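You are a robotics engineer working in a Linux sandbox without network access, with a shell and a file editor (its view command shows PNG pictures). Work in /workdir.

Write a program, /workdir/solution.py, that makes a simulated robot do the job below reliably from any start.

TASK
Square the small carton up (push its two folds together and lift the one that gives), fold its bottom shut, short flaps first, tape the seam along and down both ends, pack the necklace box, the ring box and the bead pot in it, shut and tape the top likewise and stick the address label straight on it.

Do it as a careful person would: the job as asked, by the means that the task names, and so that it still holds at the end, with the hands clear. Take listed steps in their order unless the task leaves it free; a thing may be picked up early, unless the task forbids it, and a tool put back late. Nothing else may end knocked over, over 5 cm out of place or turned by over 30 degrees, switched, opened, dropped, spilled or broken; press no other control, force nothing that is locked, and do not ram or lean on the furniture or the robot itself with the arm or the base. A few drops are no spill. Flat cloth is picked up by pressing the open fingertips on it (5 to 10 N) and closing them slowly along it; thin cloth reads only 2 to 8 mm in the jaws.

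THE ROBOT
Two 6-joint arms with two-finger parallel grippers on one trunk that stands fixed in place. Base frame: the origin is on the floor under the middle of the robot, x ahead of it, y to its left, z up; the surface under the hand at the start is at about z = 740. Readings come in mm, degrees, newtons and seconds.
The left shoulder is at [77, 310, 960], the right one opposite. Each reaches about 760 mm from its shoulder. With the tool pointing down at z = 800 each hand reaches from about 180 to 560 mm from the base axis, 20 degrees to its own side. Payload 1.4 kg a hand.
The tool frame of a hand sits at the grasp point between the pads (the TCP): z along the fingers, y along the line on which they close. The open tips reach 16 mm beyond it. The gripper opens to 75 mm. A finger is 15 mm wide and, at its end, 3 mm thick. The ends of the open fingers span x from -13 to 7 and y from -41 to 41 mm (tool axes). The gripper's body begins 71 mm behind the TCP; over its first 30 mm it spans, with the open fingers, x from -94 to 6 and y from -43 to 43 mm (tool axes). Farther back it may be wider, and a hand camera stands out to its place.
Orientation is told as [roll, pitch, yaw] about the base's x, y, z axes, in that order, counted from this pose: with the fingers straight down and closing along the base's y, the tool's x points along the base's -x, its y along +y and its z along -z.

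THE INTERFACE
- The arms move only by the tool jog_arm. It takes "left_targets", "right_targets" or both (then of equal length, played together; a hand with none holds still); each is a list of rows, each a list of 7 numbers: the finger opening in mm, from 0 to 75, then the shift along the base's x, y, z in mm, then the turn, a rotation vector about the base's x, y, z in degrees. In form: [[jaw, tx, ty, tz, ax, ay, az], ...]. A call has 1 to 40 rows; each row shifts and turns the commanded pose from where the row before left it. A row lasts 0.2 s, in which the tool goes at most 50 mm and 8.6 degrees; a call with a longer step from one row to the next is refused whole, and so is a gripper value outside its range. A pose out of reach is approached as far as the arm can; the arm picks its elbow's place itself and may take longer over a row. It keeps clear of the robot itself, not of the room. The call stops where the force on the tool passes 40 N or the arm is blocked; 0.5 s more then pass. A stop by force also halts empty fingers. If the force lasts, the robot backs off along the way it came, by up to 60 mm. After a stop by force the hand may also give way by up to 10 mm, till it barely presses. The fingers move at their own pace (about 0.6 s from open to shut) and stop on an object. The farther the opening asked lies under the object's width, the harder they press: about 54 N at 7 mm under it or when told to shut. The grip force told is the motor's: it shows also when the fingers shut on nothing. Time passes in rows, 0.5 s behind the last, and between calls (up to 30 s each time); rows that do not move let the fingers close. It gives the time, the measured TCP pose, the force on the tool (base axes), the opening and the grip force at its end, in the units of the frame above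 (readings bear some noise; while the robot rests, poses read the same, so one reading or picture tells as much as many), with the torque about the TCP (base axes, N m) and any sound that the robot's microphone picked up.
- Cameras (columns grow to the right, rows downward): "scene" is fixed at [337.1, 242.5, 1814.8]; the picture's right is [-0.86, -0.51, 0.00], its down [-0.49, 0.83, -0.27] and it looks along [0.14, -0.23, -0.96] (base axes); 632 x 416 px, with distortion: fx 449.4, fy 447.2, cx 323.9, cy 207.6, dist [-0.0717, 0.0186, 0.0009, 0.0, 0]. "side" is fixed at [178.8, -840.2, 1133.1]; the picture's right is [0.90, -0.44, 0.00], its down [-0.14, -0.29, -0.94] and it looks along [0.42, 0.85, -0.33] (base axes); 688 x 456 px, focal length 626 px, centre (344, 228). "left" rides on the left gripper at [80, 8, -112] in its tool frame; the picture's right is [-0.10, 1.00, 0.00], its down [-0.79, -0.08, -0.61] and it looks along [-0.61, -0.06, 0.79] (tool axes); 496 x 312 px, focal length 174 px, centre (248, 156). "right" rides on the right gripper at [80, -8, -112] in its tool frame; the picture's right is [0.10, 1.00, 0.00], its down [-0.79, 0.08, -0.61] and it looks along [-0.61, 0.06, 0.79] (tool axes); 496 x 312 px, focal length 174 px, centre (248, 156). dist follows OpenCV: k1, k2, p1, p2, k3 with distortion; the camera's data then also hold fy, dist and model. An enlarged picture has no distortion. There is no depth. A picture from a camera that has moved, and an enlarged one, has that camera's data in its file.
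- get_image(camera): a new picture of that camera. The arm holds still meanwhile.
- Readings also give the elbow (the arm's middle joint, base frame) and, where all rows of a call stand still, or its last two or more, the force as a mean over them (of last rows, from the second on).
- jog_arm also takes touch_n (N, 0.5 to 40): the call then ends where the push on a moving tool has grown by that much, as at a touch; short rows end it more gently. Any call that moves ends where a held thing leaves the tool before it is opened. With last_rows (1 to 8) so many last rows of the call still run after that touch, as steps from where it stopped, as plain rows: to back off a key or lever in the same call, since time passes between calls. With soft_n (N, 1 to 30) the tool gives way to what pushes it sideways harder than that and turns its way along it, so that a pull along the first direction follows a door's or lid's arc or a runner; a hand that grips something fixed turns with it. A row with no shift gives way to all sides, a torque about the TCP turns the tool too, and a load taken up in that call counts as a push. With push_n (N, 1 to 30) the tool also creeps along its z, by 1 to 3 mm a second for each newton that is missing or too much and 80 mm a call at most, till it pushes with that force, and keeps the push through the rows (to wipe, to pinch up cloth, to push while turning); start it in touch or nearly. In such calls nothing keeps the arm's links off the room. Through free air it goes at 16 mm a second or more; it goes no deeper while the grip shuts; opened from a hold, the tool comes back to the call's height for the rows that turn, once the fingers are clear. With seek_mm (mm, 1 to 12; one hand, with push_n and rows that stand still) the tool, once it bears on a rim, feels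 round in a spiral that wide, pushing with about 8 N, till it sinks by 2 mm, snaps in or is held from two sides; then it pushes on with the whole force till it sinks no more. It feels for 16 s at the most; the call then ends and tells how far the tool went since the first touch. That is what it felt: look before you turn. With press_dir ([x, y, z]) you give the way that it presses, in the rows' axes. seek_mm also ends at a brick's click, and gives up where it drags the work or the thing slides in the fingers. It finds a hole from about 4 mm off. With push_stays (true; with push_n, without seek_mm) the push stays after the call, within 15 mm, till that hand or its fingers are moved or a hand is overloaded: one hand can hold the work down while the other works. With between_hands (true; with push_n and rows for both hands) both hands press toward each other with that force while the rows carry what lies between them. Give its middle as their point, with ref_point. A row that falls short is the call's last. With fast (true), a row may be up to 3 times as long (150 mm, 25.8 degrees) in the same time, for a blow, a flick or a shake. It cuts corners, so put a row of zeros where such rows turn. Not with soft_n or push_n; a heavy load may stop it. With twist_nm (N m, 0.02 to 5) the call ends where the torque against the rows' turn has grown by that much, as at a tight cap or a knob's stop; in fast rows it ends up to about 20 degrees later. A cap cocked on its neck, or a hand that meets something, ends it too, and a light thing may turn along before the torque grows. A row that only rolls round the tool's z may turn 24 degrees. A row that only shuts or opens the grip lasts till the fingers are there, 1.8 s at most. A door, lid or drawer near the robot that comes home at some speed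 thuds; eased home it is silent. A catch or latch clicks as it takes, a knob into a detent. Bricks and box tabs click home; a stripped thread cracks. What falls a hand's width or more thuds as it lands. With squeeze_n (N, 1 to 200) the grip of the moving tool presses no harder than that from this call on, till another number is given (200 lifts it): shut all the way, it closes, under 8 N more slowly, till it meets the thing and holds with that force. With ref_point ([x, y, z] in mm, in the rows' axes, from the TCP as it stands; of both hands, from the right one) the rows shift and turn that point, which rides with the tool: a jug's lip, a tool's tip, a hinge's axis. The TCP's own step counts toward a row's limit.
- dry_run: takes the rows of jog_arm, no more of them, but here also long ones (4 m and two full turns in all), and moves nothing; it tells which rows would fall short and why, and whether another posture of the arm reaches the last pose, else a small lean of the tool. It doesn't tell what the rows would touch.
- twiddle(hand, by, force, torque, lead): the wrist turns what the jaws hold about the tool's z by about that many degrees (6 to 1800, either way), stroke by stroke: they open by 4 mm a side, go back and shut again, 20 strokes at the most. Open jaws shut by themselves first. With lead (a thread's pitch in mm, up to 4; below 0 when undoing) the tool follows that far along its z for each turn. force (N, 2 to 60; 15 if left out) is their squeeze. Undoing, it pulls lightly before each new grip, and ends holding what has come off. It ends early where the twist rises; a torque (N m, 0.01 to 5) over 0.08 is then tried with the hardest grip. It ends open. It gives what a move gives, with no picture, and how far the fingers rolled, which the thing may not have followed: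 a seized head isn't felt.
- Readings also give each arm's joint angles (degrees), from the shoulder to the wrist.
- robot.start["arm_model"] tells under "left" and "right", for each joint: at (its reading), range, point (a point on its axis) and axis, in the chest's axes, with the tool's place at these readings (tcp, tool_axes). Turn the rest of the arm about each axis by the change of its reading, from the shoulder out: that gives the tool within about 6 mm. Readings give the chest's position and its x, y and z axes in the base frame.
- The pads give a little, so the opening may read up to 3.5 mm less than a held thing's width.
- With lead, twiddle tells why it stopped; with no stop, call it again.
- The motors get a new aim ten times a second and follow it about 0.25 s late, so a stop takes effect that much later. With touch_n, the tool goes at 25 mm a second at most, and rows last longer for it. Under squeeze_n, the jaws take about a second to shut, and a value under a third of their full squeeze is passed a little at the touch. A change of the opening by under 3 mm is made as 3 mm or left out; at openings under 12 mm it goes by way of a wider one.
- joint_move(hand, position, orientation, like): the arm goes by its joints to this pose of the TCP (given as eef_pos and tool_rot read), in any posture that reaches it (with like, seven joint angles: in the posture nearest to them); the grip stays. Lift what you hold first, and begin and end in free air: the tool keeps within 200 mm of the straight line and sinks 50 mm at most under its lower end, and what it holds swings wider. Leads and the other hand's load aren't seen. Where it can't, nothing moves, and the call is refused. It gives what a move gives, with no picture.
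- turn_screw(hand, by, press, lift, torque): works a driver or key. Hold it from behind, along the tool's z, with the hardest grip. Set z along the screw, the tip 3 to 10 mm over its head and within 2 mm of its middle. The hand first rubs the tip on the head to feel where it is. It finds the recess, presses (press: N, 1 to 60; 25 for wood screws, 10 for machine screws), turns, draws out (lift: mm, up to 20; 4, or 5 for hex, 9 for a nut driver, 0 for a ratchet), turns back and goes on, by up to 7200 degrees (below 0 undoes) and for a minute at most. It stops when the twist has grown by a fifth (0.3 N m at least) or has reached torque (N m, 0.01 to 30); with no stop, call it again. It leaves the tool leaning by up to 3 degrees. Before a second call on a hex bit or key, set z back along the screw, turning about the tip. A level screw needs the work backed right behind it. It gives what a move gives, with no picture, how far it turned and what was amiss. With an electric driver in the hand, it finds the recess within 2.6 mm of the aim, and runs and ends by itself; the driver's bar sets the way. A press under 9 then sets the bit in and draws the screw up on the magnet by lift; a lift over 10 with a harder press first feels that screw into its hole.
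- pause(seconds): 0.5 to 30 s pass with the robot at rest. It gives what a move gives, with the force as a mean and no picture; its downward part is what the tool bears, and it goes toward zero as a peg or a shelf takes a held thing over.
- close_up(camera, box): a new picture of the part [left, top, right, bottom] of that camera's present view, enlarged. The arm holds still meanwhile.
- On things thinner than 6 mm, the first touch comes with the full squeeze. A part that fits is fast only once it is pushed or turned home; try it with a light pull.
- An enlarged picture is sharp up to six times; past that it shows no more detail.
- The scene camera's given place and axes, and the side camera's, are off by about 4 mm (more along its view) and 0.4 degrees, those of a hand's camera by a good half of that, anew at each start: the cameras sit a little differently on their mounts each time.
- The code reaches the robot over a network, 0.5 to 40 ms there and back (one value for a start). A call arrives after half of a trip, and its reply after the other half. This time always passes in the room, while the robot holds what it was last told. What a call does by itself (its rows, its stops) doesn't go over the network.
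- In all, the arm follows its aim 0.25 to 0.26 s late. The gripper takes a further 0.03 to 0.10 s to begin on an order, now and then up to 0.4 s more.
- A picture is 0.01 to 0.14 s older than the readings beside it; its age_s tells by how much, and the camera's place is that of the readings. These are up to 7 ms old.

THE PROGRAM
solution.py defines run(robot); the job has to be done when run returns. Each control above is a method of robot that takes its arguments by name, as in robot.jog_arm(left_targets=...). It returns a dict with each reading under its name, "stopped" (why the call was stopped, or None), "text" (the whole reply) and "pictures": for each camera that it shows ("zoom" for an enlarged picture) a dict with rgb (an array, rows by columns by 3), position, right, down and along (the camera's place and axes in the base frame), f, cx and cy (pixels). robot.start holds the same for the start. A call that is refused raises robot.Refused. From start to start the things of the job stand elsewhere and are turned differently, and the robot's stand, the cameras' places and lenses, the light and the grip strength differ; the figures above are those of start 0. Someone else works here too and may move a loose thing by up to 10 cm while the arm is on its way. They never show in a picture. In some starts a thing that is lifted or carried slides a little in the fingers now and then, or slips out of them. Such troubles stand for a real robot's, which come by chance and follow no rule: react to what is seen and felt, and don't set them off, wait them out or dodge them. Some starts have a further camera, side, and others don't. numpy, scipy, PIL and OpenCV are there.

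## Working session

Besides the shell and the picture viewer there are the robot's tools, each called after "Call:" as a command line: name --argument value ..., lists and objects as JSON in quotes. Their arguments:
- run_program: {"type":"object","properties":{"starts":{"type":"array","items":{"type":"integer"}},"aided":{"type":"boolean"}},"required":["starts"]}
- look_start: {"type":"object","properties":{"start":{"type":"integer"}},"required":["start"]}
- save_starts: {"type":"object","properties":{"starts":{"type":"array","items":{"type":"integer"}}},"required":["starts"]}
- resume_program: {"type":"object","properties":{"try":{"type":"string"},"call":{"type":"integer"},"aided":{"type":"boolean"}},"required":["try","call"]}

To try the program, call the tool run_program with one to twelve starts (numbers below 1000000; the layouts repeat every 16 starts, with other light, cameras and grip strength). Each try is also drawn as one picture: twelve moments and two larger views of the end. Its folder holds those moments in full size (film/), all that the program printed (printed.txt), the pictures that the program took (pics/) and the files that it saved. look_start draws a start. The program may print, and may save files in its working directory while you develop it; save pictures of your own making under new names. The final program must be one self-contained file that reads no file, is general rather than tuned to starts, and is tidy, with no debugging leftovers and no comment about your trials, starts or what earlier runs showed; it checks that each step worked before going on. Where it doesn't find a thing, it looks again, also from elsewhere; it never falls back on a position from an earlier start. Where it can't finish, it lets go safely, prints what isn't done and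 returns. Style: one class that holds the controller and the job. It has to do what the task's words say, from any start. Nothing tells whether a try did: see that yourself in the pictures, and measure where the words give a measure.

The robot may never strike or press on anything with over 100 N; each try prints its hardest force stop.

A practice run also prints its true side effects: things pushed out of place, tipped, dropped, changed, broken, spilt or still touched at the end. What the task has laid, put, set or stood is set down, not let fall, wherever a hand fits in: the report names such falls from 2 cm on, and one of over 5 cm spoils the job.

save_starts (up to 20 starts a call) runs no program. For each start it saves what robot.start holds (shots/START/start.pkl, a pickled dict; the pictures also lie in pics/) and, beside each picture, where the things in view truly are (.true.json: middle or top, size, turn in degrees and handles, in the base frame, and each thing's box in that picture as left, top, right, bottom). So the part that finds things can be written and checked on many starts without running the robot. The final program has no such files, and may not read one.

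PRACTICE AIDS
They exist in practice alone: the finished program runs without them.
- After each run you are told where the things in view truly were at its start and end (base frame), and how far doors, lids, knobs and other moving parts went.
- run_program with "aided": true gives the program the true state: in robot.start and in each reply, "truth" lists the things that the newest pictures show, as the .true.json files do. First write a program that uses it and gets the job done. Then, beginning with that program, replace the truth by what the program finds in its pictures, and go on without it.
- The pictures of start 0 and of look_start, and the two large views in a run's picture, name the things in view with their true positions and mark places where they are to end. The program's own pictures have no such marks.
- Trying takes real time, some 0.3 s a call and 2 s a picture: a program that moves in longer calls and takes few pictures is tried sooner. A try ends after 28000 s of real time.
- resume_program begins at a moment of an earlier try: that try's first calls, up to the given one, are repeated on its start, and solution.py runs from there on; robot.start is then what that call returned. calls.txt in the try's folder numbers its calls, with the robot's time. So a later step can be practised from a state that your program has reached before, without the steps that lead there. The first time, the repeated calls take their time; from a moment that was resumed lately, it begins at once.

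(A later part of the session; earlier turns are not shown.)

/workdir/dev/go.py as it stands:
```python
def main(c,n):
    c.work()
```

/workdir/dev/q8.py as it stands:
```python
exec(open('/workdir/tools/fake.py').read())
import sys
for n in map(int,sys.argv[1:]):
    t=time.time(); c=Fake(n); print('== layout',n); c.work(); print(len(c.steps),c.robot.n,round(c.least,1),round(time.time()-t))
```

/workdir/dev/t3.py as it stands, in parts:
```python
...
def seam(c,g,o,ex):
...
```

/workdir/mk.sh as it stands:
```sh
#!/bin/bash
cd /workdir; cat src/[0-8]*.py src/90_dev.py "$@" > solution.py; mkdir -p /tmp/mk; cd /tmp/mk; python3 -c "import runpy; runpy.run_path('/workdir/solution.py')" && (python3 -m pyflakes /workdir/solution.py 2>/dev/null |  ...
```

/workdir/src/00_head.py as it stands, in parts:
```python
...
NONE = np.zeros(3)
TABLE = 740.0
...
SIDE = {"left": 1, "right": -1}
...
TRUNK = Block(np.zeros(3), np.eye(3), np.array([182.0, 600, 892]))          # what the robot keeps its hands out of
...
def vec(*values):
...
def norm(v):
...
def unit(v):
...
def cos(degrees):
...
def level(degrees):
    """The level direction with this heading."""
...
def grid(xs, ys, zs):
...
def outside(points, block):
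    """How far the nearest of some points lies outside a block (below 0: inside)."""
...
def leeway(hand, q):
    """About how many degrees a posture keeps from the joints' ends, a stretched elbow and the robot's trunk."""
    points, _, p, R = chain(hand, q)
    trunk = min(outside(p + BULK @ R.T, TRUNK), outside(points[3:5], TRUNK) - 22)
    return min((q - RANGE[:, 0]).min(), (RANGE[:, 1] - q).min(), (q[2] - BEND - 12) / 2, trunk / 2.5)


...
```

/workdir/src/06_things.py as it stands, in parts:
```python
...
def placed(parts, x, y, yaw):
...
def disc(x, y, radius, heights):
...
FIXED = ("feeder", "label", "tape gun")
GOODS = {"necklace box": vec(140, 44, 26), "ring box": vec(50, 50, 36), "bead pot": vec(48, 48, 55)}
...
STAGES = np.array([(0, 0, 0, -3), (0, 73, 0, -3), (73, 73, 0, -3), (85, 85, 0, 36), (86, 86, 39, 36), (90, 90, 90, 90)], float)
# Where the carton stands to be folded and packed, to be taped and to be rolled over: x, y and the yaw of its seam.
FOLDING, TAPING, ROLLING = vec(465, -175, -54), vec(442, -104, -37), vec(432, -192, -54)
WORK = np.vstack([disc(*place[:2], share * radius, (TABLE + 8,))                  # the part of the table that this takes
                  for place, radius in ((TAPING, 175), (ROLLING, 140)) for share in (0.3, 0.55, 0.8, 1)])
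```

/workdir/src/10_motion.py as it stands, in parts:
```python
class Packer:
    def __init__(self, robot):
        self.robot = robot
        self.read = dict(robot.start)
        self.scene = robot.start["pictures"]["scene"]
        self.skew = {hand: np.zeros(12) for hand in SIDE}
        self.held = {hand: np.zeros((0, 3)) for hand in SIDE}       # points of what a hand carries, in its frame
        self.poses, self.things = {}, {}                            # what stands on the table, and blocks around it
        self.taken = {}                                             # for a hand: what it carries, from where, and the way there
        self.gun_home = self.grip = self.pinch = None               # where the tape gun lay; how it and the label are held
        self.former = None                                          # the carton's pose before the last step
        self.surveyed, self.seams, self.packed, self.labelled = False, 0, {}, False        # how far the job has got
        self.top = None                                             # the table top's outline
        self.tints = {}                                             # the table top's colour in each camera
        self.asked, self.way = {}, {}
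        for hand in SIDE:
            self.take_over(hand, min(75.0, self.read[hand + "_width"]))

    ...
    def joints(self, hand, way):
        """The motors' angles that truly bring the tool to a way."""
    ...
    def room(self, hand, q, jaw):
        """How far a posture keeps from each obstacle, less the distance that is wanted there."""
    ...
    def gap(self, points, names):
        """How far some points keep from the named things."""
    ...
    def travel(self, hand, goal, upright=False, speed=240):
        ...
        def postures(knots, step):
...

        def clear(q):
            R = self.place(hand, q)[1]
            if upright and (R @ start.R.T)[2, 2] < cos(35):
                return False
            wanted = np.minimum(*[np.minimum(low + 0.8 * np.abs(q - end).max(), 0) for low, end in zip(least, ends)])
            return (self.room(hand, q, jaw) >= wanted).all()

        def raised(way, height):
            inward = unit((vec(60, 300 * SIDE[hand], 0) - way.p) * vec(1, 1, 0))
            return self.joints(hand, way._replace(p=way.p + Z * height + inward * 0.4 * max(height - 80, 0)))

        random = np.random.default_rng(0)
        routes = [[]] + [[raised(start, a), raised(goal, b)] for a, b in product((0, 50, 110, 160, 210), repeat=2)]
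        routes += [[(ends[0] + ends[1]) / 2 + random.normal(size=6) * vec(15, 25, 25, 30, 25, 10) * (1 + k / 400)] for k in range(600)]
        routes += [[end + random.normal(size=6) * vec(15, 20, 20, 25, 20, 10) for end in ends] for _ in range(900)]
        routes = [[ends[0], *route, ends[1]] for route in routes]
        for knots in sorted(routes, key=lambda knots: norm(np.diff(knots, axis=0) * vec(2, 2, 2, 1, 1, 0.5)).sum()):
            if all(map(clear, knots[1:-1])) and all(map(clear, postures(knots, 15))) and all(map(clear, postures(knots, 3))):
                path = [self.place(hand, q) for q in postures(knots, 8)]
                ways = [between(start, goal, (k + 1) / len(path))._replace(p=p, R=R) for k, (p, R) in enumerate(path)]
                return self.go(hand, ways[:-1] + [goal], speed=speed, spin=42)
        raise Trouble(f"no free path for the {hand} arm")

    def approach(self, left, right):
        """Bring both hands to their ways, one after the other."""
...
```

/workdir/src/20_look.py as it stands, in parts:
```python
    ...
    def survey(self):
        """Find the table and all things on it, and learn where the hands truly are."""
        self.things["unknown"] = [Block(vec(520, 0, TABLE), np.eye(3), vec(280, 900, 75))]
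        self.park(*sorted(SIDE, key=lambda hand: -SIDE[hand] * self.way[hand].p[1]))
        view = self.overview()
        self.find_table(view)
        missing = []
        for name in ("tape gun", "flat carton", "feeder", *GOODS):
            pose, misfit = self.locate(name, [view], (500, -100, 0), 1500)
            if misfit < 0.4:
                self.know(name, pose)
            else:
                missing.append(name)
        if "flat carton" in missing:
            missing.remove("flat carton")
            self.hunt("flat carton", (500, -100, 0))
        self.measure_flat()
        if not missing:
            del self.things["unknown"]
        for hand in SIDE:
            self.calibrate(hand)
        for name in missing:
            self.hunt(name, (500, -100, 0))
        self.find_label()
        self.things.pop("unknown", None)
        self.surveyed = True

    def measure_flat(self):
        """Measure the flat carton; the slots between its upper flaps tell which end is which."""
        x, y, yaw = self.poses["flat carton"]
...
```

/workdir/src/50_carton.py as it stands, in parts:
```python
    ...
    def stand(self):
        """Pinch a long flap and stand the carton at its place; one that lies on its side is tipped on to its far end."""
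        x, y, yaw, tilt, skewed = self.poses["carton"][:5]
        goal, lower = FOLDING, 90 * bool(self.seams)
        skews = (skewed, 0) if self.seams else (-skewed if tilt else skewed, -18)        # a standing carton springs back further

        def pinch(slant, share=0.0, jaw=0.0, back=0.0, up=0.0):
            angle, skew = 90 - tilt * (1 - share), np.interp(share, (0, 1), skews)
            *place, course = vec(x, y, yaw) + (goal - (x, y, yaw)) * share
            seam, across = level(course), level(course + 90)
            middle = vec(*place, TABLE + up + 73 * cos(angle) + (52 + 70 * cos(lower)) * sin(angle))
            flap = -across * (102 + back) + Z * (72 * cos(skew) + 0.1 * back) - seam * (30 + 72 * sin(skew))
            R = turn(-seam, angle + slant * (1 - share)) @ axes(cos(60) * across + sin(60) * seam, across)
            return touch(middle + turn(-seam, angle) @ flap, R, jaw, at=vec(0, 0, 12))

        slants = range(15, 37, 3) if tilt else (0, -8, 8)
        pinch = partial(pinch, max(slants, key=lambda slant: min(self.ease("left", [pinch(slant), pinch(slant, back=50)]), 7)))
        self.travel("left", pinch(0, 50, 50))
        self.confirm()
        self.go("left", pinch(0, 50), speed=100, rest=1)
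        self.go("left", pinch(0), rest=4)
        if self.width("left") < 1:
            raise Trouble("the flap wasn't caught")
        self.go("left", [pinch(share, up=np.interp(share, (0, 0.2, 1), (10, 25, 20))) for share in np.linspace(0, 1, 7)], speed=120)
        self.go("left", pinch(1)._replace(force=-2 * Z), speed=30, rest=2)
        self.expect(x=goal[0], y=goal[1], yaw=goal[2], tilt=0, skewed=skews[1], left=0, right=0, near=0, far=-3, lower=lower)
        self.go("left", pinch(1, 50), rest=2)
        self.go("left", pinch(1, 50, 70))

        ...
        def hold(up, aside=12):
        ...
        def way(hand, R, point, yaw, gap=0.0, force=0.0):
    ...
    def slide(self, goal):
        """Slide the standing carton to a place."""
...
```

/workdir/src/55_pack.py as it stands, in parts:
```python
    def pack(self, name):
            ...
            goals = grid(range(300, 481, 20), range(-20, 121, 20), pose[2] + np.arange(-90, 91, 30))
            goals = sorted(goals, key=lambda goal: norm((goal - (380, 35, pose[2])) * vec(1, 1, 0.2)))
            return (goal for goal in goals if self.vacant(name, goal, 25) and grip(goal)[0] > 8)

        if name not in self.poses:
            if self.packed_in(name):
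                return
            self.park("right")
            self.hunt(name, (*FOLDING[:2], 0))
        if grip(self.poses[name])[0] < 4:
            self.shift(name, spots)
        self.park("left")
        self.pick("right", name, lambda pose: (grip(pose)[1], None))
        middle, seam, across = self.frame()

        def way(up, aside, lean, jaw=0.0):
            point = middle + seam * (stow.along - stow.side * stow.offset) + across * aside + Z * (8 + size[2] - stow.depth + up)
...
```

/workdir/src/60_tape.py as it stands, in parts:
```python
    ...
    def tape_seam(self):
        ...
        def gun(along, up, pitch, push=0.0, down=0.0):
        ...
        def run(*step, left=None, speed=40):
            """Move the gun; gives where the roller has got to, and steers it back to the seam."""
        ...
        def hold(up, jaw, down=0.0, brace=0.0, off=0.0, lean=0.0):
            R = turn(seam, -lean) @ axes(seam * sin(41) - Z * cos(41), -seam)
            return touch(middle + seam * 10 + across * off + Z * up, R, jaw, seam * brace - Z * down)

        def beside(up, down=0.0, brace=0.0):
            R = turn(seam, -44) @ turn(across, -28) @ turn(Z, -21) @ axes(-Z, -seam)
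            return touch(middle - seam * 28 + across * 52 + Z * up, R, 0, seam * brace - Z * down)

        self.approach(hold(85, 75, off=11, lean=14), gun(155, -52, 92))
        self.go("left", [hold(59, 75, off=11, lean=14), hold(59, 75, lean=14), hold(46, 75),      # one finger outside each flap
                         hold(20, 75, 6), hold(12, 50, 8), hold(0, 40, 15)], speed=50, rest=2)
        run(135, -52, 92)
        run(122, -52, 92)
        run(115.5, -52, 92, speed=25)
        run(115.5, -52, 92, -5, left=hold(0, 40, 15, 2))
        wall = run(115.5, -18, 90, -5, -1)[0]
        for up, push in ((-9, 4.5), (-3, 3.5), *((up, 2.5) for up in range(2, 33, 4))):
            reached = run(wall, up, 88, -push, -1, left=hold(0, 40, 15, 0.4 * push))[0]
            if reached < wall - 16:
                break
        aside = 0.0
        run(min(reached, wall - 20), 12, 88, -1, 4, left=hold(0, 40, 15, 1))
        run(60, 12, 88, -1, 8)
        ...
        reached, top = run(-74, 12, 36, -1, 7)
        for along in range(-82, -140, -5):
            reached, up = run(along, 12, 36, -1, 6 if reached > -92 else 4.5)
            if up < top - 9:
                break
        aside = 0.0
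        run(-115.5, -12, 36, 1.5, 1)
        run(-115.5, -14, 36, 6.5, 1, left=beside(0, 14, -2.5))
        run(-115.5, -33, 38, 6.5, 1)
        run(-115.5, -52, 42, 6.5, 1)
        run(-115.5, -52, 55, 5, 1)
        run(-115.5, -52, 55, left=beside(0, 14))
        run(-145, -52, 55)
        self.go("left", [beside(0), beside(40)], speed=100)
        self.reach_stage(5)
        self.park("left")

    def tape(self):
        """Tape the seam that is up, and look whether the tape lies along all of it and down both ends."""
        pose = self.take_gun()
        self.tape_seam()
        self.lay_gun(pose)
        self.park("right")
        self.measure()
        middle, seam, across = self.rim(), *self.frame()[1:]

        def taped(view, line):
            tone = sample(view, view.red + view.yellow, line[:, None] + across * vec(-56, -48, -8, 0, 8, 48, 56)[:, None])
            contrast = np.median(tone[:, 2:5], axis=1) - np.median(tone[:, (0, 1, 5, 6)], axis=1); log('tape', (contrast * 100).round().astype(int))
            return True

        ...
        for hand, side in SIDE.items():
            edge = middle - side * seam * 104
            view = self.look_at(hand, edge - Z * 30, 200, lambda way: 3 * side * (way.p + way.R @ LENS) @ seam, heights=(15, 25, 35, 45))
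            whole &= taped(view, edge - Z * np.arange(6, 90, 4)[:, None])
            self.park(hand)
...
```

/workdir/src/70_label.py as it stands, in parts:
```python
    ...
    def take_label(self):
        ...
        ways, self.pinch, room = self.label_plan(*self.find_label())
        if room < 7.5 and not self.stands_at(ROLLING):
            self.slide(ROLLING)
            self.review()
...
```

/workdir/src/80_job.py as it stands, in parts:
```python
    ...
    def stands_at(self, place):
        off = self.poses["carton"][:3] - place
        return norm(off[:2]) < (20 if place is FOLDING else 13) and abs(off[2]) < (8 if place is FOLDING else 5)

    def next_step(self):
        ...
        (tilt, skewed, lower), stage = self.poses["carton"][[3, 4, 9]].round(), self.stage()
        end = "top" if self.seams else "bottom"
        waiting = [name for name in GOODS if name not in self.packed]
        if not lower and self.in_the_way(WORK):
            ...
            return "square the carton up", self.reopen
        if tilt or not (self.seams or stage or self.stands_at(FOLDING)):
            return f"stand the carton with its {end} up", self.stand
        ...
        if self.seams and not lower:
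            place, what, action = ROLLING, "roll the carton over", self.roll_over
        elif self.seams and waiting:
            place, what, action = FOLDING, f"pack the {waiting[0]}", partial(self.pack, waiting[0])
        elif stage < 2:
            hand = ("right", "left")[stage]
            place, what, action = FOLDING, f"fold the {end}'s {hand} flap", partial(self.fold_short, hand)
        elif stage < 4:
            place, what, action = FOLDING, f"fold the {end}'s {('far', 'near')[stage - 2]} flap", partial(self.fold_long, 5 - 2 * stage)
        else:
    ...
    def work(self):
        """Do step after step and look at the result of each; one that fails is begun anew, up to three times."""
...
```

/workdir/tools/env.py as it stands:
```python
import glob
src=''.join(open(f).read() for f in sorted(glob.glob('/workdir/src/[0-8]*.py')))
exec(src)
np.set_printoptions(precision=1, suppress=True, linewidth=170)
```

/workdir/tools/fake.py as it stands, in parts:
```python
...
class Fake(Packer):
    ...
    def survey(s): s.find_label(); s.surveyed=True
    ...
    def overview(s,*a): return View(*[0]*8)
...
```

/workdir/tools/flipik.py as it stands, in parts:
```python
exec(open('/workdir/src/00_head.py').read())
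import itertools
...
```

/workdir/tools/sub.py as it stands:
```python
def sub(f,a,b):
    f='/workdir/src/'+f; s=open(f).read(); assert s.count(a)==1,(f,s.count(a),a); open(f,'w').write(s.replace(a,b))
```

```bash
cd /workdir && ls -t dev | head -8; cat dev/q14.py; cat tools/fake.py; cat src/05_sight.py
```

```text
q14.py
q13.py
q12.py
q11.py
q10.py
q9.py
r.py
a.py
exec(open('/workdir/dev/q13.py').read().split("if __name__")[0])
import sys
for n in map(int,sys.argv[1:]):
  for place in ((432,-192,-54),(415,-205,-54),(420,-215,-54),(420,-215,-62),(405,-225,-54),(430,-235,-54),(430,-225,-66)):
    c=Fake(n); c.survey(); c.know('flat carton',None); c.seams=1
    for g in GOODS: c.know(g,None)
    c.know('carton',(*TAPING,0,0,90,90,90,90,0)); c.slide(vec(*place)); a={k:v for k,v in c.stat.items()}; c.stat={}
    sweep=placed([grid(np.linspace(-106,106,9),np.linspace(-75,150,8),(50,))],*place)[0]
    c.roll_over(); c.robot.thick=2; c.stand()
    print(n,place,'gap',round(c.gap(sweep,FIXED)),'near x',round(sweep[:,0].min()),'slide',[v[:2] for v in a.values()],'roll+stand',[v[:2] for v in c.stat.values()])
exec(open('/workdir/tools/env.py').read())
import traceback, pickle, json, time
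log=lambda *a:None
class FakeRobot:
    class Refused(Exception): pass
    def __init__(s,n):
        s.start=pickle.load(open(f'/workdir/shots/{n}/start.pkl','rb')); s.r={k:v for k,v in s.start.items() if k!='pictures'}; s.n=0; s.rows=0
    def jog_arm(s,left_targets=None,right_targets=None,**kw):
        s.n+=1
        for h,rows in (('left',left_targets),('right',right_targets)):
            if rows is None: continue
            assert 1<=len(rows)<=40
            p=np.array(s.r[h+'_eef_pos'],float); R=Rotation.from_euler('xyz',s.r[h+'_tool_rot'],degrees=True).as_matrix()
            for r in rows:
                assert norm(vec(*r[1:4]))<=50 and norm(vec(*r[4:]))<=8.6 and 0<=r[0]<=75,r
                p=p+r[1:4]; R=turn(r[4:])@R
            s.r[h+'_eef_pos']=p; s.r[h+'_tool_rot']=Rotation.from_matrix(R).as_euler('xyz',degrees=True); s.r[h+'_width']=max(rows[-1][0],getattr(s,'thick',0))
        s.rows+=len(left_targets or right_targets)
        return dict(s.r,text='',stopped=None)
class Fake(Packer):
    def __init__(s,n):
        super().__init__(FakeRobot(n)); d=json.load(open(f'/workdir/shots/{n}/pics/000_scene.true.json')); s.T={t['name']:t for t in (d if isinstance(d,list) else d['things'])}
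        for cam in ('side','left','right'):
            try: d=json.load(open(f'/workdir/shots/{n}/pics/000_{cam}.true.json'))
            except Exception: continue
            for t in (d if isinstance(d,list) else d['things']): s.T.setdefault(t['name'],t)
        s.top=np.array([[250,-800],[1000,-800],[1000,560],[250,560]],np.float32)
        P=lambda k:(*s.T[k]['centre'][:2],s.T[k]['yaw'])
        for k,name in (('red tape gun','tape gun'),('small carton','flat carton'),*[(g,g) for g in GOODS]):
            if k in s.T: s.know(name,P(k))
            elif name=='tape gun': s.know(name,(520,-520,5))
            elif name=='flat carton': s.know(name,{8:(475,-180,-90),11:(419,-271,-63)}[n])
            else: print('   missing',k)
        x,y,yaw=P('address label'); s.label=(x,y,yaw); s.know('feeder',(*(vec(x,y,0)-38*level(yaw-90))[:2],yaw)); s.gun_home=s.poses.get('tape gun'); s.least=99
    def trace(s,*a): pass
    trace_label=note_tape=confirm=trace
    def survey(s): s.find_label(); s.surveyed=True
    def measure(s):
        if 'flat carton' in s.poses: s.know('flat carton',None)
    def packed_in(s,name): s.packed[name]=NONE; return True
    def find_label(s): s.know("label",(*s.label[:2],s.label[2]+90)); return vec(*s.label[:2],815),s.label[2]+90
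    def label_stuck(s): return True
    def sight(s,*a): pass
    def next_step(s):
        r=super().next_step()
        if r: s.robot.thick=22 if 'tape' in r[0] and 'slide' not in r[0] else 0 if 'pack' in r[0] or 'square' in r[0] else 2; s.steps=getattr(s,'steps',[])+[r[0]]
        return r
    def look(s,c): return View(*[0]*8)
    def overview(s,*a): return View(*[0]*8)
    def locate(s,name,views,guess,*a,**k): return vec(*guess),0.05
    def measure_flat(s): pass
    def tip(s,h,at=TIP):
        p=super().tip(h,at)
        if at is NIB:
            l=s.tip('left'); return l+unit(p-l)*(337 if p[2]<800 else 320)
        return p
    def pick(s,hand,name,plan):
        s.robot.thick=GOODS[name][1]-1; r=super().pick(hand,name,plan); s.robot.thick=0; return r
    def move(s,left=None,right=None,**kw):
        for h,ws in (('left',left),('right',right)):
            for w in ([] if ws is None else [ws] if isinstance(ws,Way) else ws):
                q=s.joints(h,w); sl=leeway(h,q); s.least=min(s.least,sl)
                fn=[f.name for f in traceback.extract_stack()]
                if 'travel' in fn: continue
                name=[n for n in fn if n not in ('move','go','settle','dab','run','let_go')][-1]+('T' if s.seams else '')+h[0]
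                d=s.__dict__.setdefault('stat',{}).setdefault(name,[99,99,''])
                d[0]=min(d[0],round(sl))
                pts=s.hand_points(h,*w[:3]); skip={'lift_gun':['tape gun'],'lay_gun':['tape gun'],'take_label':['label','feeder']}.get(name[:-1].rstrip('T'),[])
                for t in s.things:
                    if t in FIXED and t not in skip or t in GOODS and name[:4] not in ('pick','set_'):
                        g=s.gap(pts,[t])
                        if g<d[1]: d[1]=round(g); d[2]=t
        return super().move(left,right,**kw)
class _U(pickle.Unpickler):
    def persistent_load(self, n): return globals()[n]
def restored(name,n=2):
    c=Fake(n); d,kw=_U(open(f'/workdir/ck/{name}.pkl','rb')).load(); c.__dict__.update(d); c.robot.r=dict(c.read); return c

fit=lambda s,sh,g,sp:(vec(*g),0,0)
sample=lambda v,i,p:np.tile(vec(0,0,1,1,1,0,0),(len(p),1))
# -------------------------------------------------------------------- pictures

def project(view, points):
    local = (points - view.p) @ view.R
    return local[..., :2] / np.maximum(local[..., 2:], 5) * view.f + view.centre


def on_level(view, pixel, z=TABLE):
    """The point at a height that a pixel shows."""
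    ray = view.R @ vec(*(pixel - view.centre) / view.f, 1)
    return view.p + ray * (z - view.p[2]) / ray[2]


def nudged(view, change):
    """The same picture, as taken by a camera that is shifted and turned."""
    return view._replace(p=view.p + change[:3], R=turn(change[3:]) @ view.R)


def sample(view, image, points):
    """The values of an image at a sheet of points in the room."""
    where = (project(view, points) - 0.5).astype(np.float32)
    return cv2.remap(image.astype(np.float32), where[..., 0], where[..., 1], cv2.INTER_LINEAR)


def silhouette(view, parts, window=None, fine=1):
    """The share of each pixel that convex parts cover; the window is (left, top, columns, rows, pixel size)."""
    left, top, columns, rows, size = window or (0, 0, *view.light.shape[::-1], 1)
    canvas = np.zeros((rows * fine, columns * fine), np.uint8)
    for part in parts:
        points = np.clip((project(view, part) - (left, top)) * fine / size - 0.5, -8000, 8000)
        cv2.fillConvexPoly(canvas, cv2.convexHull(np.round(points * 16).astype(np.int32)), 255, cv2.LINE_8, 4)
    return cv2.resize(canvas, (columns, rows), interpolation=cv2.INTER_AREA).astype(np.float32) / 255


def search(sight, shape, guess, yaws, region):
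    """The pose, within a region of the table, at which a shape covers a mask best."""
    view, mask, known = sight
    rows, columns = np.array(mask.shape) // 2
    evidence = cv2.resize((mask * known + 0.3 * ~known).astype(np.float32), (columns, rows), interpolation=cv2.INTER_AREA)
    allowed = silhouette(view, region, (0, 0, columns, rows, 2)) > 0
    anchor = project(view, vec(*guess[:2], TABLE))
    best = (-np.inf, guess)
    for yaw in yaws:
        parts = shape([*guess[:2], yaw, *guess[3:]])
        radius = min(int(np.abs(project(view, np.vstack(parts)) - anchor).max() / 2) + 5, columns)
        cover = silhouette(view, parts, (*(anchor - 2 * radius - 1), 2 * radius + 1, 2 * radius + 1, 2))
        rim = cv2.dilate(cover, np.ones((7, 7))) - cover
        score = cv2.filter2D(evidence, -1, cover / (cover.sum() + 1) - 0.5 * rim / (rim.sum() + 1), borderType=cv2.BORDER_CONSTANT)
        _, top, _, pixel = cv2.minMaxLoc(np.where(allowed, score, -1))
        if top > best[0]:
            best = (top, [*on_level(view, 2 * vec(*pixel) + 1)[:2], yaw, *guess[3:]])
    return vec(*best[1])


def fit(sights, shape, guess, spread, blurs=(7, 4, 2, 1, 1), moved=lambda view, x: view):
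    """Fit the silhouette of shape(x) to masks; a sight is a view, a mask and where that mask can be trusted.

    Gives x, its information matrix, and the share of the silhouette that is wrong or could not be seen."""
    guess, spread = np.array(guess, float), np.maximum(spread, 1e-6)
    crops = []
    for view, mask, known in sights:
        points = project(view, np.vstack(shape(guess)))
        extent = np.ptp(points, axis=0).max()
        low = np.maximum(points.min(axis=0) - 0.25 * extent - 6, 0).astype(int)
        high = np.minimum(points.max(axis=0) + 0.25 * extent + 6, mask.shape[::-1]).astype(int)
        size = max(1, round((high - low).max() / 220))
        columns, rows = (high - low) // size
        if min(columns, rows) > 8:
            cut = np.s_[low[1]:low[1] + rows * size, low[0]:low[0] + columns * size]
            crops.append((view, (*low, columns, rows, size), *(
                cv2.resize(image[cut].astype(np.float32), (columns, rows), interpolation=cv2.INTER_AREA)
                for image in (mask * known, known))))
    if not crops:
        return guess, np.diag(spread ** -2), 1.0

    def misfit(x, blur):
        parts = shape(x)
        return np.concatenate([
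            cv2.GaussianBlur(silhouette(moved(view, x), parts, window, 4) * known - mask, (0, 0), blur)
            [::blur, ::blur].ravel() for view, window, mask, known in crops]) * blur ** 1.5

    x = guess.copy()
    for blur in blurs:
        for _ in range(3):
            miss, steps = misfit(x, blur), spread * 0.02 * (blur + 1)
            slopes = np.column_stack([misfit(x + step, blur) - misfit(x - step, blur) if step.max() > 1e-5 else 0 * miss
                                      for step in np.diag(steps)]) / (2 * steps)
            information = slopes.T @ slopes + np.diag(spread ** -2)
            x -= np.linalg.solve(information, slopes.T @ miss + (x - guess) / spread ** 2)
    wrong = seen = whole = 0.0
    for view, window, mask, known in crops:
        cover = silhouette(moved(view, x), shape(x), window, 4)
        close = cv2.blur(cover, (max(window[2:4]) // 10,) * 2) > 0.01
        wrong += np.abs(cover * known - mask)[close].sum()
        seen, whole = seen + (cover * known).sum(), whole + cover.sum()
    return x, information, wrong / seen if seen > 0.3 * whole > 0 else 1.0
```

```bash
cd /workdir && cat dev/q13.py; cat > dev/q15.py <<'E'
exec(open('/workdir/tools/fake.py').read())
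for n in range(16):
    c=Fake(n); c.survey()
    g=[round(c.gap(placed([grid(np.linspace(-106,106,9),np.linspace(-75,150,8),(50,))],*place)[0],FIXED)) for place in ((432,-192,-54),(425,-212,-54),(430,-235,-54))]
    pk=round(c.gap(placed([grid(np.linspace(-112,112,9),np.linspace(-80,80,8),(50,))],484,-192,-56)[0],FIXED))
    print(n,g,pk,{k[:4]:tuple(v[:2].round().astype(int)) for k,v in c.poses.items() if k in GOODS or k in ('feeder','tape gun')})
E
python3 dev/q15.py | sed 's/np.int64//g'
```

```text
exec(open('/workdir/tools/fake.py').read())
import sys
def quick(s,hand,goal,upright=False,speed=0): s.move(**{hand:goal},speed=500,spin=42) if 0 else (s.way.__setitem__(hand,goal), s.asked.__setitem__(hand,s.command(hand,goal)), s.robot.r.update({hand+'_eef_pos':s.asked[hand][0],hand+'_tool_rot':Rotation.from_matrix(s.asked[hand][1]@DOWN.T).as_euler('xyz',degrees=True)}), s.read.update(s.robot.r))
Fake.travel=quick
if __name__=='__main__':
 for place in ((465,-175,-54),(473,-182,-54),(480,-188,-55),(478,-198,-56)):
  FOLDING[:]=place; out={}
  for seams in (0,1):
    c=Fake(2); c.survey(); c.know('flat carton',None); c.seams=seams
    for g,p in zip(GOODS,((380,40,0),(380,35,0),(380,35,0))): c.know(g,None)
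    c.know('carton',(*(ROLLING[:2]+70*level(36)[:2] if seams else (460,-150)),-54 if seams else -75,90,0,*[90*seams]*4,0)); c.robot.thick=2; c.stand()
    if seams:
        for g in GOODS: c.know(g,(360,35,0)); c.pack(g)
    c.robot.thick=2; c.fold_short('right'); c.fold_short('left'); c.fold_long(1); c.fold_long(-1); c.slide(TAPING)
    out.update({k:v[0] for k,v in c.stat.items() if k[:4]!='pick'})
  print(place,out)
0 [74, 96, 100] 100 {'tape': ((520), (-520)), 'neck': ((378), (56)), 'ring': ((292), (49)), 'bead': ((315), (266)), 'feed': ((589), (112))}
1 [61, 77, 87] 90 {'tape': ((520), (-520)), 'neck': ((617), (108)), 'ring': ((410), (-26)), 'bead': ((414), (57)), 'feed': ((712), (-71))}
2 [100, 100, 100] 100 {'tape': ((520), (-520)), 'neck': ((497), (101)), 'ring': ((560), (265)), 'bead': ((370), (194)), 'feed': ((693), (112))}
3 [100, 100, 100] 100 {'tape': ((520), (-520)), 'neck': ((453), (86)), 'ring': ((375), (43)), 'bead': ((376), (126)), 'feed': ((664), (82))}
4 [100, 100, 100] 100 {'tape': ((499), (-513)), 'neck': ((431), (43)), 'ring': ((463), (-61)), 'bead': ((521), (140)), 'feed': ((654), (89))}
5 [100, 100, 100] 100 {'tape': ((520), (-520)), 'neck': ((346), (379)), 'ring': ((310), (113)), 'bead': ((350), (215)), 'feed': ((495), (199))}
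6 [100, 100, 100] 100 {'tape': ((520), (-520)), 'neck': ((415), (233)), 'ring': ((595), (11)), 'bead': ((393), (112)), 'feed': ((573), (242))}
7 [100, 100, 100] 100 {'tape': ((520), (-520)), 'neck': ((479), (248)), 'ring': ((379), (146)), 'bead': ((358), (219)), 'feed': ((636), (218))}
8 [81, 100, 100] 100 {'tape': ((520), (-520)), 'neck': ((443), (192)), 'ring': ((603), (-40)), 'bead': ((419), (3)), 'feed': ((626), (80))}
9 [51, 67, 79] 75 {'tape': ((448), (-613)), 'neck': ((372), (102)), 'ring': ((407), (-34)), 'bead': ((523), (-90)), 'feed': ((618), (32))}
10 [81, 100, 100] 100 {'tape': ((520), (-520)), 'neck': ((601), (-38)), 'ring': ((441), (187)), 'bead': ((342), (143)), 'feed': ((626), (80))}
11 [22, 42, 58] 53 {'tape': ((499), (-563)), 'neck': ((412), (84)), 'ring': ((364), (-50)), 'bead': ((404), (210)), 'feed': ((586), (13))}
12 [100, 100, 100] 100 {'tape': ((520), (-520)), 'neck': ((336), (152)), 'ring': ((367), (334)), 'bead': ((475), (218)), 'feed': ((608), (137))}
13 [100, 100, 100] 100 {'tape': ((520), (-520)), 'neck': ((490), (86)), 'ring': ((362), (19)), 'bead': ((619), (-24)), 'feed': ((659), (107))}
14 [13, 33, 41] 37 {'tape': ((520), (-520)), 'neck': ((420), (10)), 'ring': ((277), (-38)), 'bead': ((398), (134)), 'feed': ((576), (30))}
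15 [99, 87, 67] 78 {'tape': ((499), (-463)), 'neck': ((471), (102)), 'ring': ((585), (39)), 'bead': ((316), (65)), 'feed': ((623), (193))}
```

```bash
cd /workdir && cat > /tmp/e1.py <<'E'
exec(open('/workdir/tools/sub.py').read())
sub('06_things.py','''# Where the carton stands to be folded and packed, to be taped and to be rolled over: x, y and the yaw of its seam.
FOLDING, TAPING, ROLLING = vec(465, -175, -54), vec(442, -104, -37), vec(432, -192, -54)
WORK = np.vstack([disc(*place[:2], share * radius, (TABLE + 8,))                  # the part of the table that this takes
                  for place, radius in ((TAPING, 175), (ROLLING, 140)) for share in (0.3, 0.55, 0.8, 1)])
''','''# Where the carton stands (x, y, the yaw of its seam) to have its bottom and its top folded, to be taped, and to be rolled over.
FOLDING = vec(465, -175, -54), vec(484, -192, -56)
TAPING = vec(442, -104, -37)
ROLLING = vec(432, -192, -54), vec(425, -212, -54), vec(430, -235, -54)
WORK = np.vstack([disc(*place[:2], share * radius, (TABLE + 8,))                  # the part of the table that all this takes
                  for place, radius in ((TAPING, 175), (FOLDING[1], 130), (ROLLING[1], 150)) for share in (0.3, 0.55, 0.8, 1)])
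''')
sub('10_motion.py','''        self.former = None  ''','''        self.rolling = None                                         # the place for rolling the carton over
        self.former = None  ''')
sub('20_look.py','''        self.things.pop("unknown", None)
        self.surveyed = True
''','''        self.things.pop("unknown", None)
        sweep = grid(np.linspace(-106, 106, 9), np.linspace(-75, 150, 8), (50,))
        self.rolling = max(ROLLING, key=lambda place: min(self.gap(placed([sweep], *place)[0], FIXED), 45))
        self.surveyed = True
''')
sub('50_carton.py','goal, lower = FOLDING, 90 * bool(self.seams)','goal, lower = FOLDING[bool(self.seams)], 90 * bool(self.seams)')
sub('55_pack.py','(*FOLDING[:2], 0)','(*TAPING[:2], 0)')
sub('70_label.py','''self.stands_at(ROLLING):
            self.slide(ROLLING)''','''self.stands_at(self.rolling):
            self.slide(self.rolling)''')
sub('80_job.py','''        return norm(off[:2]) < (20 if place is FOLDING else 13) and abs(off[2]) < (8 if place is FOLDING else 5)''',
'''        share = 1.5 if any(place is folding for folding in FOLDING) else 1
        return norm(off[:2]) < 13 * share and abs(off[2]) < 5 * share''')
sub('80_job.py','''        end = "top" if self.seams else "bottom"
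''','''        end, folding = ("top", FOLDING[1]) if self.seams else ("bottom", FOLDING[0])
''')
sub('80_job.py','self.stands_at(FOLDING))','self.stands_at(folding))')
sub('80_job.py','place, what, action = ROLLING,','place, what, action = self.rolling,')
sub('80_job.py','place, what, action = FOLDING, f"pack','place, what, action = folding, f"pack')
sub('80_job.py','''FOLDING, f"fold the {end}'s {hand}''','''folding, f"fold the {end}'s {hand}''')
sub('80_job.py','''FOLDING, f"fold the {end}'s {('far''','''folding, f"fold the {end}'s {('far''')
sub('00_head.py','outside(points[3:5], TRUNK) - 22)','outside(points[3:5], TRUNK) - 30)')
sub('60_tape.py','''        self.approach(hold(85, 75, off=11, lean=14), gun(155, -52, 92))''','''        self.approach(hold(85, 75, off=11, lean=14), gun(155, -46, 92))''')
sub('60_tape.py','''        run(135, -52, 92)
        run(122, -52, 92)
        run(115.5, -52, 92, speed=25)
        run(115.5, -52, 92, -5, left=hold(0, 40, 15, 2))''','''        run(135, -46, 92)
        run(122, -46, 92)
        run(115.5, -46, 92, speed=25)
        run(115.5, -46, 92, -5, left=hold(0, 40, 15, 2))''')
sub('60_tape.py','''        run(-115.5, -33, 38, 6.5, 1)
        run(-115.5, -52, 42, 6.5, 1)
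        run(-115.5, -52, 55, 5, 1)
        run(-115.5, -52, 55, left=beside(0, 14))
        run(-145, -52, 55)''','''        run(-115.5, -29, 38, 6.5, 1)
        run(-115.5, -44, 42, 6.5, 1)
        run(-115.5, -44, 55, 5, 1)
        run(-115.5, -44, 55, left=beside(0, 14))
        run(-145, -44, 55)''')
sub('60_tape.py','''.astype(int))
            return True

        whole = taped(self.overview(middle, 330), middle + seam * np.arange(-96, 97, 8)[:, None])''','''.astype(int))
            return (contrast > 0.1).mean() > 0.8

        whole = taped(self.overview(middle, 330), middle + seam * np.arange(-96, 97, 8)[:, None])''')
sub('60_tape.py','np.arange(6, 90, 4)[:, None]','np.arange(6, 33, 3)[:, None]')
E
python3 /tmp/e1.py; sed -i 's/def survey(s): s.find_label(); s.surveyed=True/def survey(s):\n        s.find_label(); s.surveyed=True; sweep=grid(np.linspace(-106,106,9),np.linspace(-75,150,8),(50,)); s.rolling=max(ROLLING,key=lambda place:min(s.gap(placed([sweep],*place)[0],FIXED),45))/' tools/fake.py
sed -i 's/print(len(c.steps),c.robot.n,round(c.least,1),round(time.time()-t))/print(len(c.steps),c.robot.n,round(c.least,1),round(time.time()-t)); print({k:v for k,v in c.stat.items() if v[0]<6 or v[1]<15})/' dev/q8.py
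(python3 dev/q8.py 14 > /tmp/a.txt 2>&1 & python3 dev/q8.py 1 > /tmp/b.txt 2>&1; wait); cat /tmp/a.txt /tmp/b.txt
```

```text
== layout 14
The carton is packed, taped and labelled.
23 389 4.5 87
{'pickl': [21, 13, 'label'], 'square_upl': [41, 10, 'label'], 'bend_overl': [40, 11, 'label'], 'carryTl': [15, 6, 'label'], 'carryTr': [8, 9, 'tape gun'], 'fold_longTl': [7, 3, 'label']}
== layout 1
trouble: no free path for the right arm
trouble: no free path for the right arm
trouble: no free path for the right arm
trouble: no free path for the right arm
Not done: pack the ring box, and all that follows it.
18 275 4.5 83
{'square_upr': [24, 12, 'tape gun'], 'carryTr': [14, 10, 'tape gun']}
```

```bash
cd /workdir && cat > dev/q16.py <<'E'
exec(open('/workdir/tools/fake.py').read())
import sys
class F(Fake):
    def travel(s,hand,goal,upright=False,speed=240):
        try: return super().travel(hand,goal,upright,speed)
        except Trouble:
            print([f.name for f in traceback.extract_stack()][-4:], list(s.things))
            for w in (s.way[hand],goal):
                q=s.joints(hand,w); print(w.p.round(),q.round(),s.room(hand,q,w.jaw).round())
            raise SystemExit
c=F(int(sys.argv[1])); c.work()
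E
python3 dev/q16.py 1
```

```text
['work', 'attempt', 'pack', 'travel'] ['feeder', 'label', 'bead pot', 'tape gun', 'carton']
[390.  27. 791.] [36. 52. 75. 53. 80. 89.] [-10. 167. 198. 125. 126.   5. 323. 424. 369.  -4. 288. 376. 289. 445.  67.  65.]
[ 499. -208.  978.] [  19.   20.   86.   56.   96. -104.] [172. 146. 266. 185. 161. 289. 185. 286. 220.  -1. 400. 567. 491. 584.  65.  32.]
```

```bash
cd /workdir && cat > /tmp/e1.py <<'E'
exec(open('/workdir/tools/sub.py').read())
sub('10_motion.py','''        def clear(q):
            R = self.place(hand, q)[1]
            if upright and (R @ start.R.T)[2, 2] < cos(35):
                return False
            wanted = np.minimum(*[np.minimum(low + 0.8 * np.abs(q - end).max(), 0) for low, end in zip(least, ends)])
            return (self.room(hand, q, jaw) >= wanted).all()

        def raised(way, height):
            inward = unit((vec(60, 300 * SIDE[hand], 0) - way.p) * vec(1, 1, 0))
            return self.joints(hand, way._replace(p=way.p + Z * height + inward * 0.4 * max(height - 80, 0)))
''','''        def clear(q, slack):
            R = self.place(hand, q)[1]
            if upright and (R @ start.R.T)[2, 2] < cos(35):
                return False
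            wanted = np.minimum(*[np.minimum(low + 0.8 * np.abs(q - end).max(), 0) for low, end in zip(least, ends)])
            wanted[:-1] = np.minimum(wanted[:-1], -slack)
            return (self.room(hand, q, jaw) >= wanted).all()

        def raised(way, height, aside=NONE):
            inward = unit((vec(60, 300 * SIDE[hand], 0) - way.p) * vec(1, 1, 0))
            return self.joints(hand, way._replace(p=way.p + aside + Z * height + inward * 0.4 * max(height - 80, 0)))
''')
sub('10_motion.py','''        routes = [[]] + [[raised(start, a), raised(goal, b)] for a, b in product((0, 50, 110, 160, 210), repeat=2)]
''','''        routes = [[]] + [[raised(start, a), raised(goal, b)] for a, b in product((0, 50, 110, 160, 210), repeat=2)]
        routes += [[raised(start, a, 60 * level(bearing)), raised(goal, b, 60 * level(bearing) * (b > 100))]
                   for a, b, bearing in product((80, 160, 220), (0, 50, 160), range(0, 360, 60))]
''')
sub('10_motion.py','''        for knots in sorted(routes, key=lambda knots: norm(np.diff(knots, axis=0) * vec(2, 2, 2, 1, 1, 0.5)).sum()):
            if all(map(clear, knots[1:-1])) and all(map(clear, postures(knots, 15))) and all(map(clear, postures(knots, 3))):
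''','''        routes.sort(key=lambda knots: norm(np.diff(knots, axis=0) * vec(2, 2, 2, 1, 1, 0.5)).sum())
        for slack, knots in product((0, 9), routes):
            if all(clear(q, slack) for part in (knots[1:-1], postures(knots, 15), postures(knots, 3)) for q in part):
''')
E
python3 /tmp/e1.py; (python3 dev/q8.py 1 9 > /tmp/a.txt 2>&1 & python3 dev/q8.py 11 15 > /tmp/b.txt 2>&1; wait); cat /tmp/a.txt /tmp/b.txt
```

```text
== layout 1
The carton is packed, taped and labelled.
23 397 4.5 95
{'square_upr': [24, 12, 'tape gun'], 'carryTr': [8, 10, 'tape gun']}
== layout 9
The carton is packed, taped and labelled.
22 402 6.8 93
{'square_upl': [34, 11, 'label'], 'bend_overl': [36, 10, 'label']}
== layout 11
The carton is packed, taped and labelled.
23 402 4.5 92
{'pickl': [21, 9, 'label'], 'square_upl': [39, 10, 'feeder'], 'bend_overl': [41, 12, 'feeder']}
== layout 15
The carton is packed, taped and labelled.
23 401 0.8 86
{'set_downl': [17, 7, 'label'], 'square_upr': [43, 9, 'tape gun'], 'bend_overl': [34, 13, 'bead pot'], 'carryTr': [1, 2, 'tape gun'], 'pickTl': [29, 6, 'label']}
```

```bash
cd /workdir && ./mk.sh dev/go.py
```

```text
built
```

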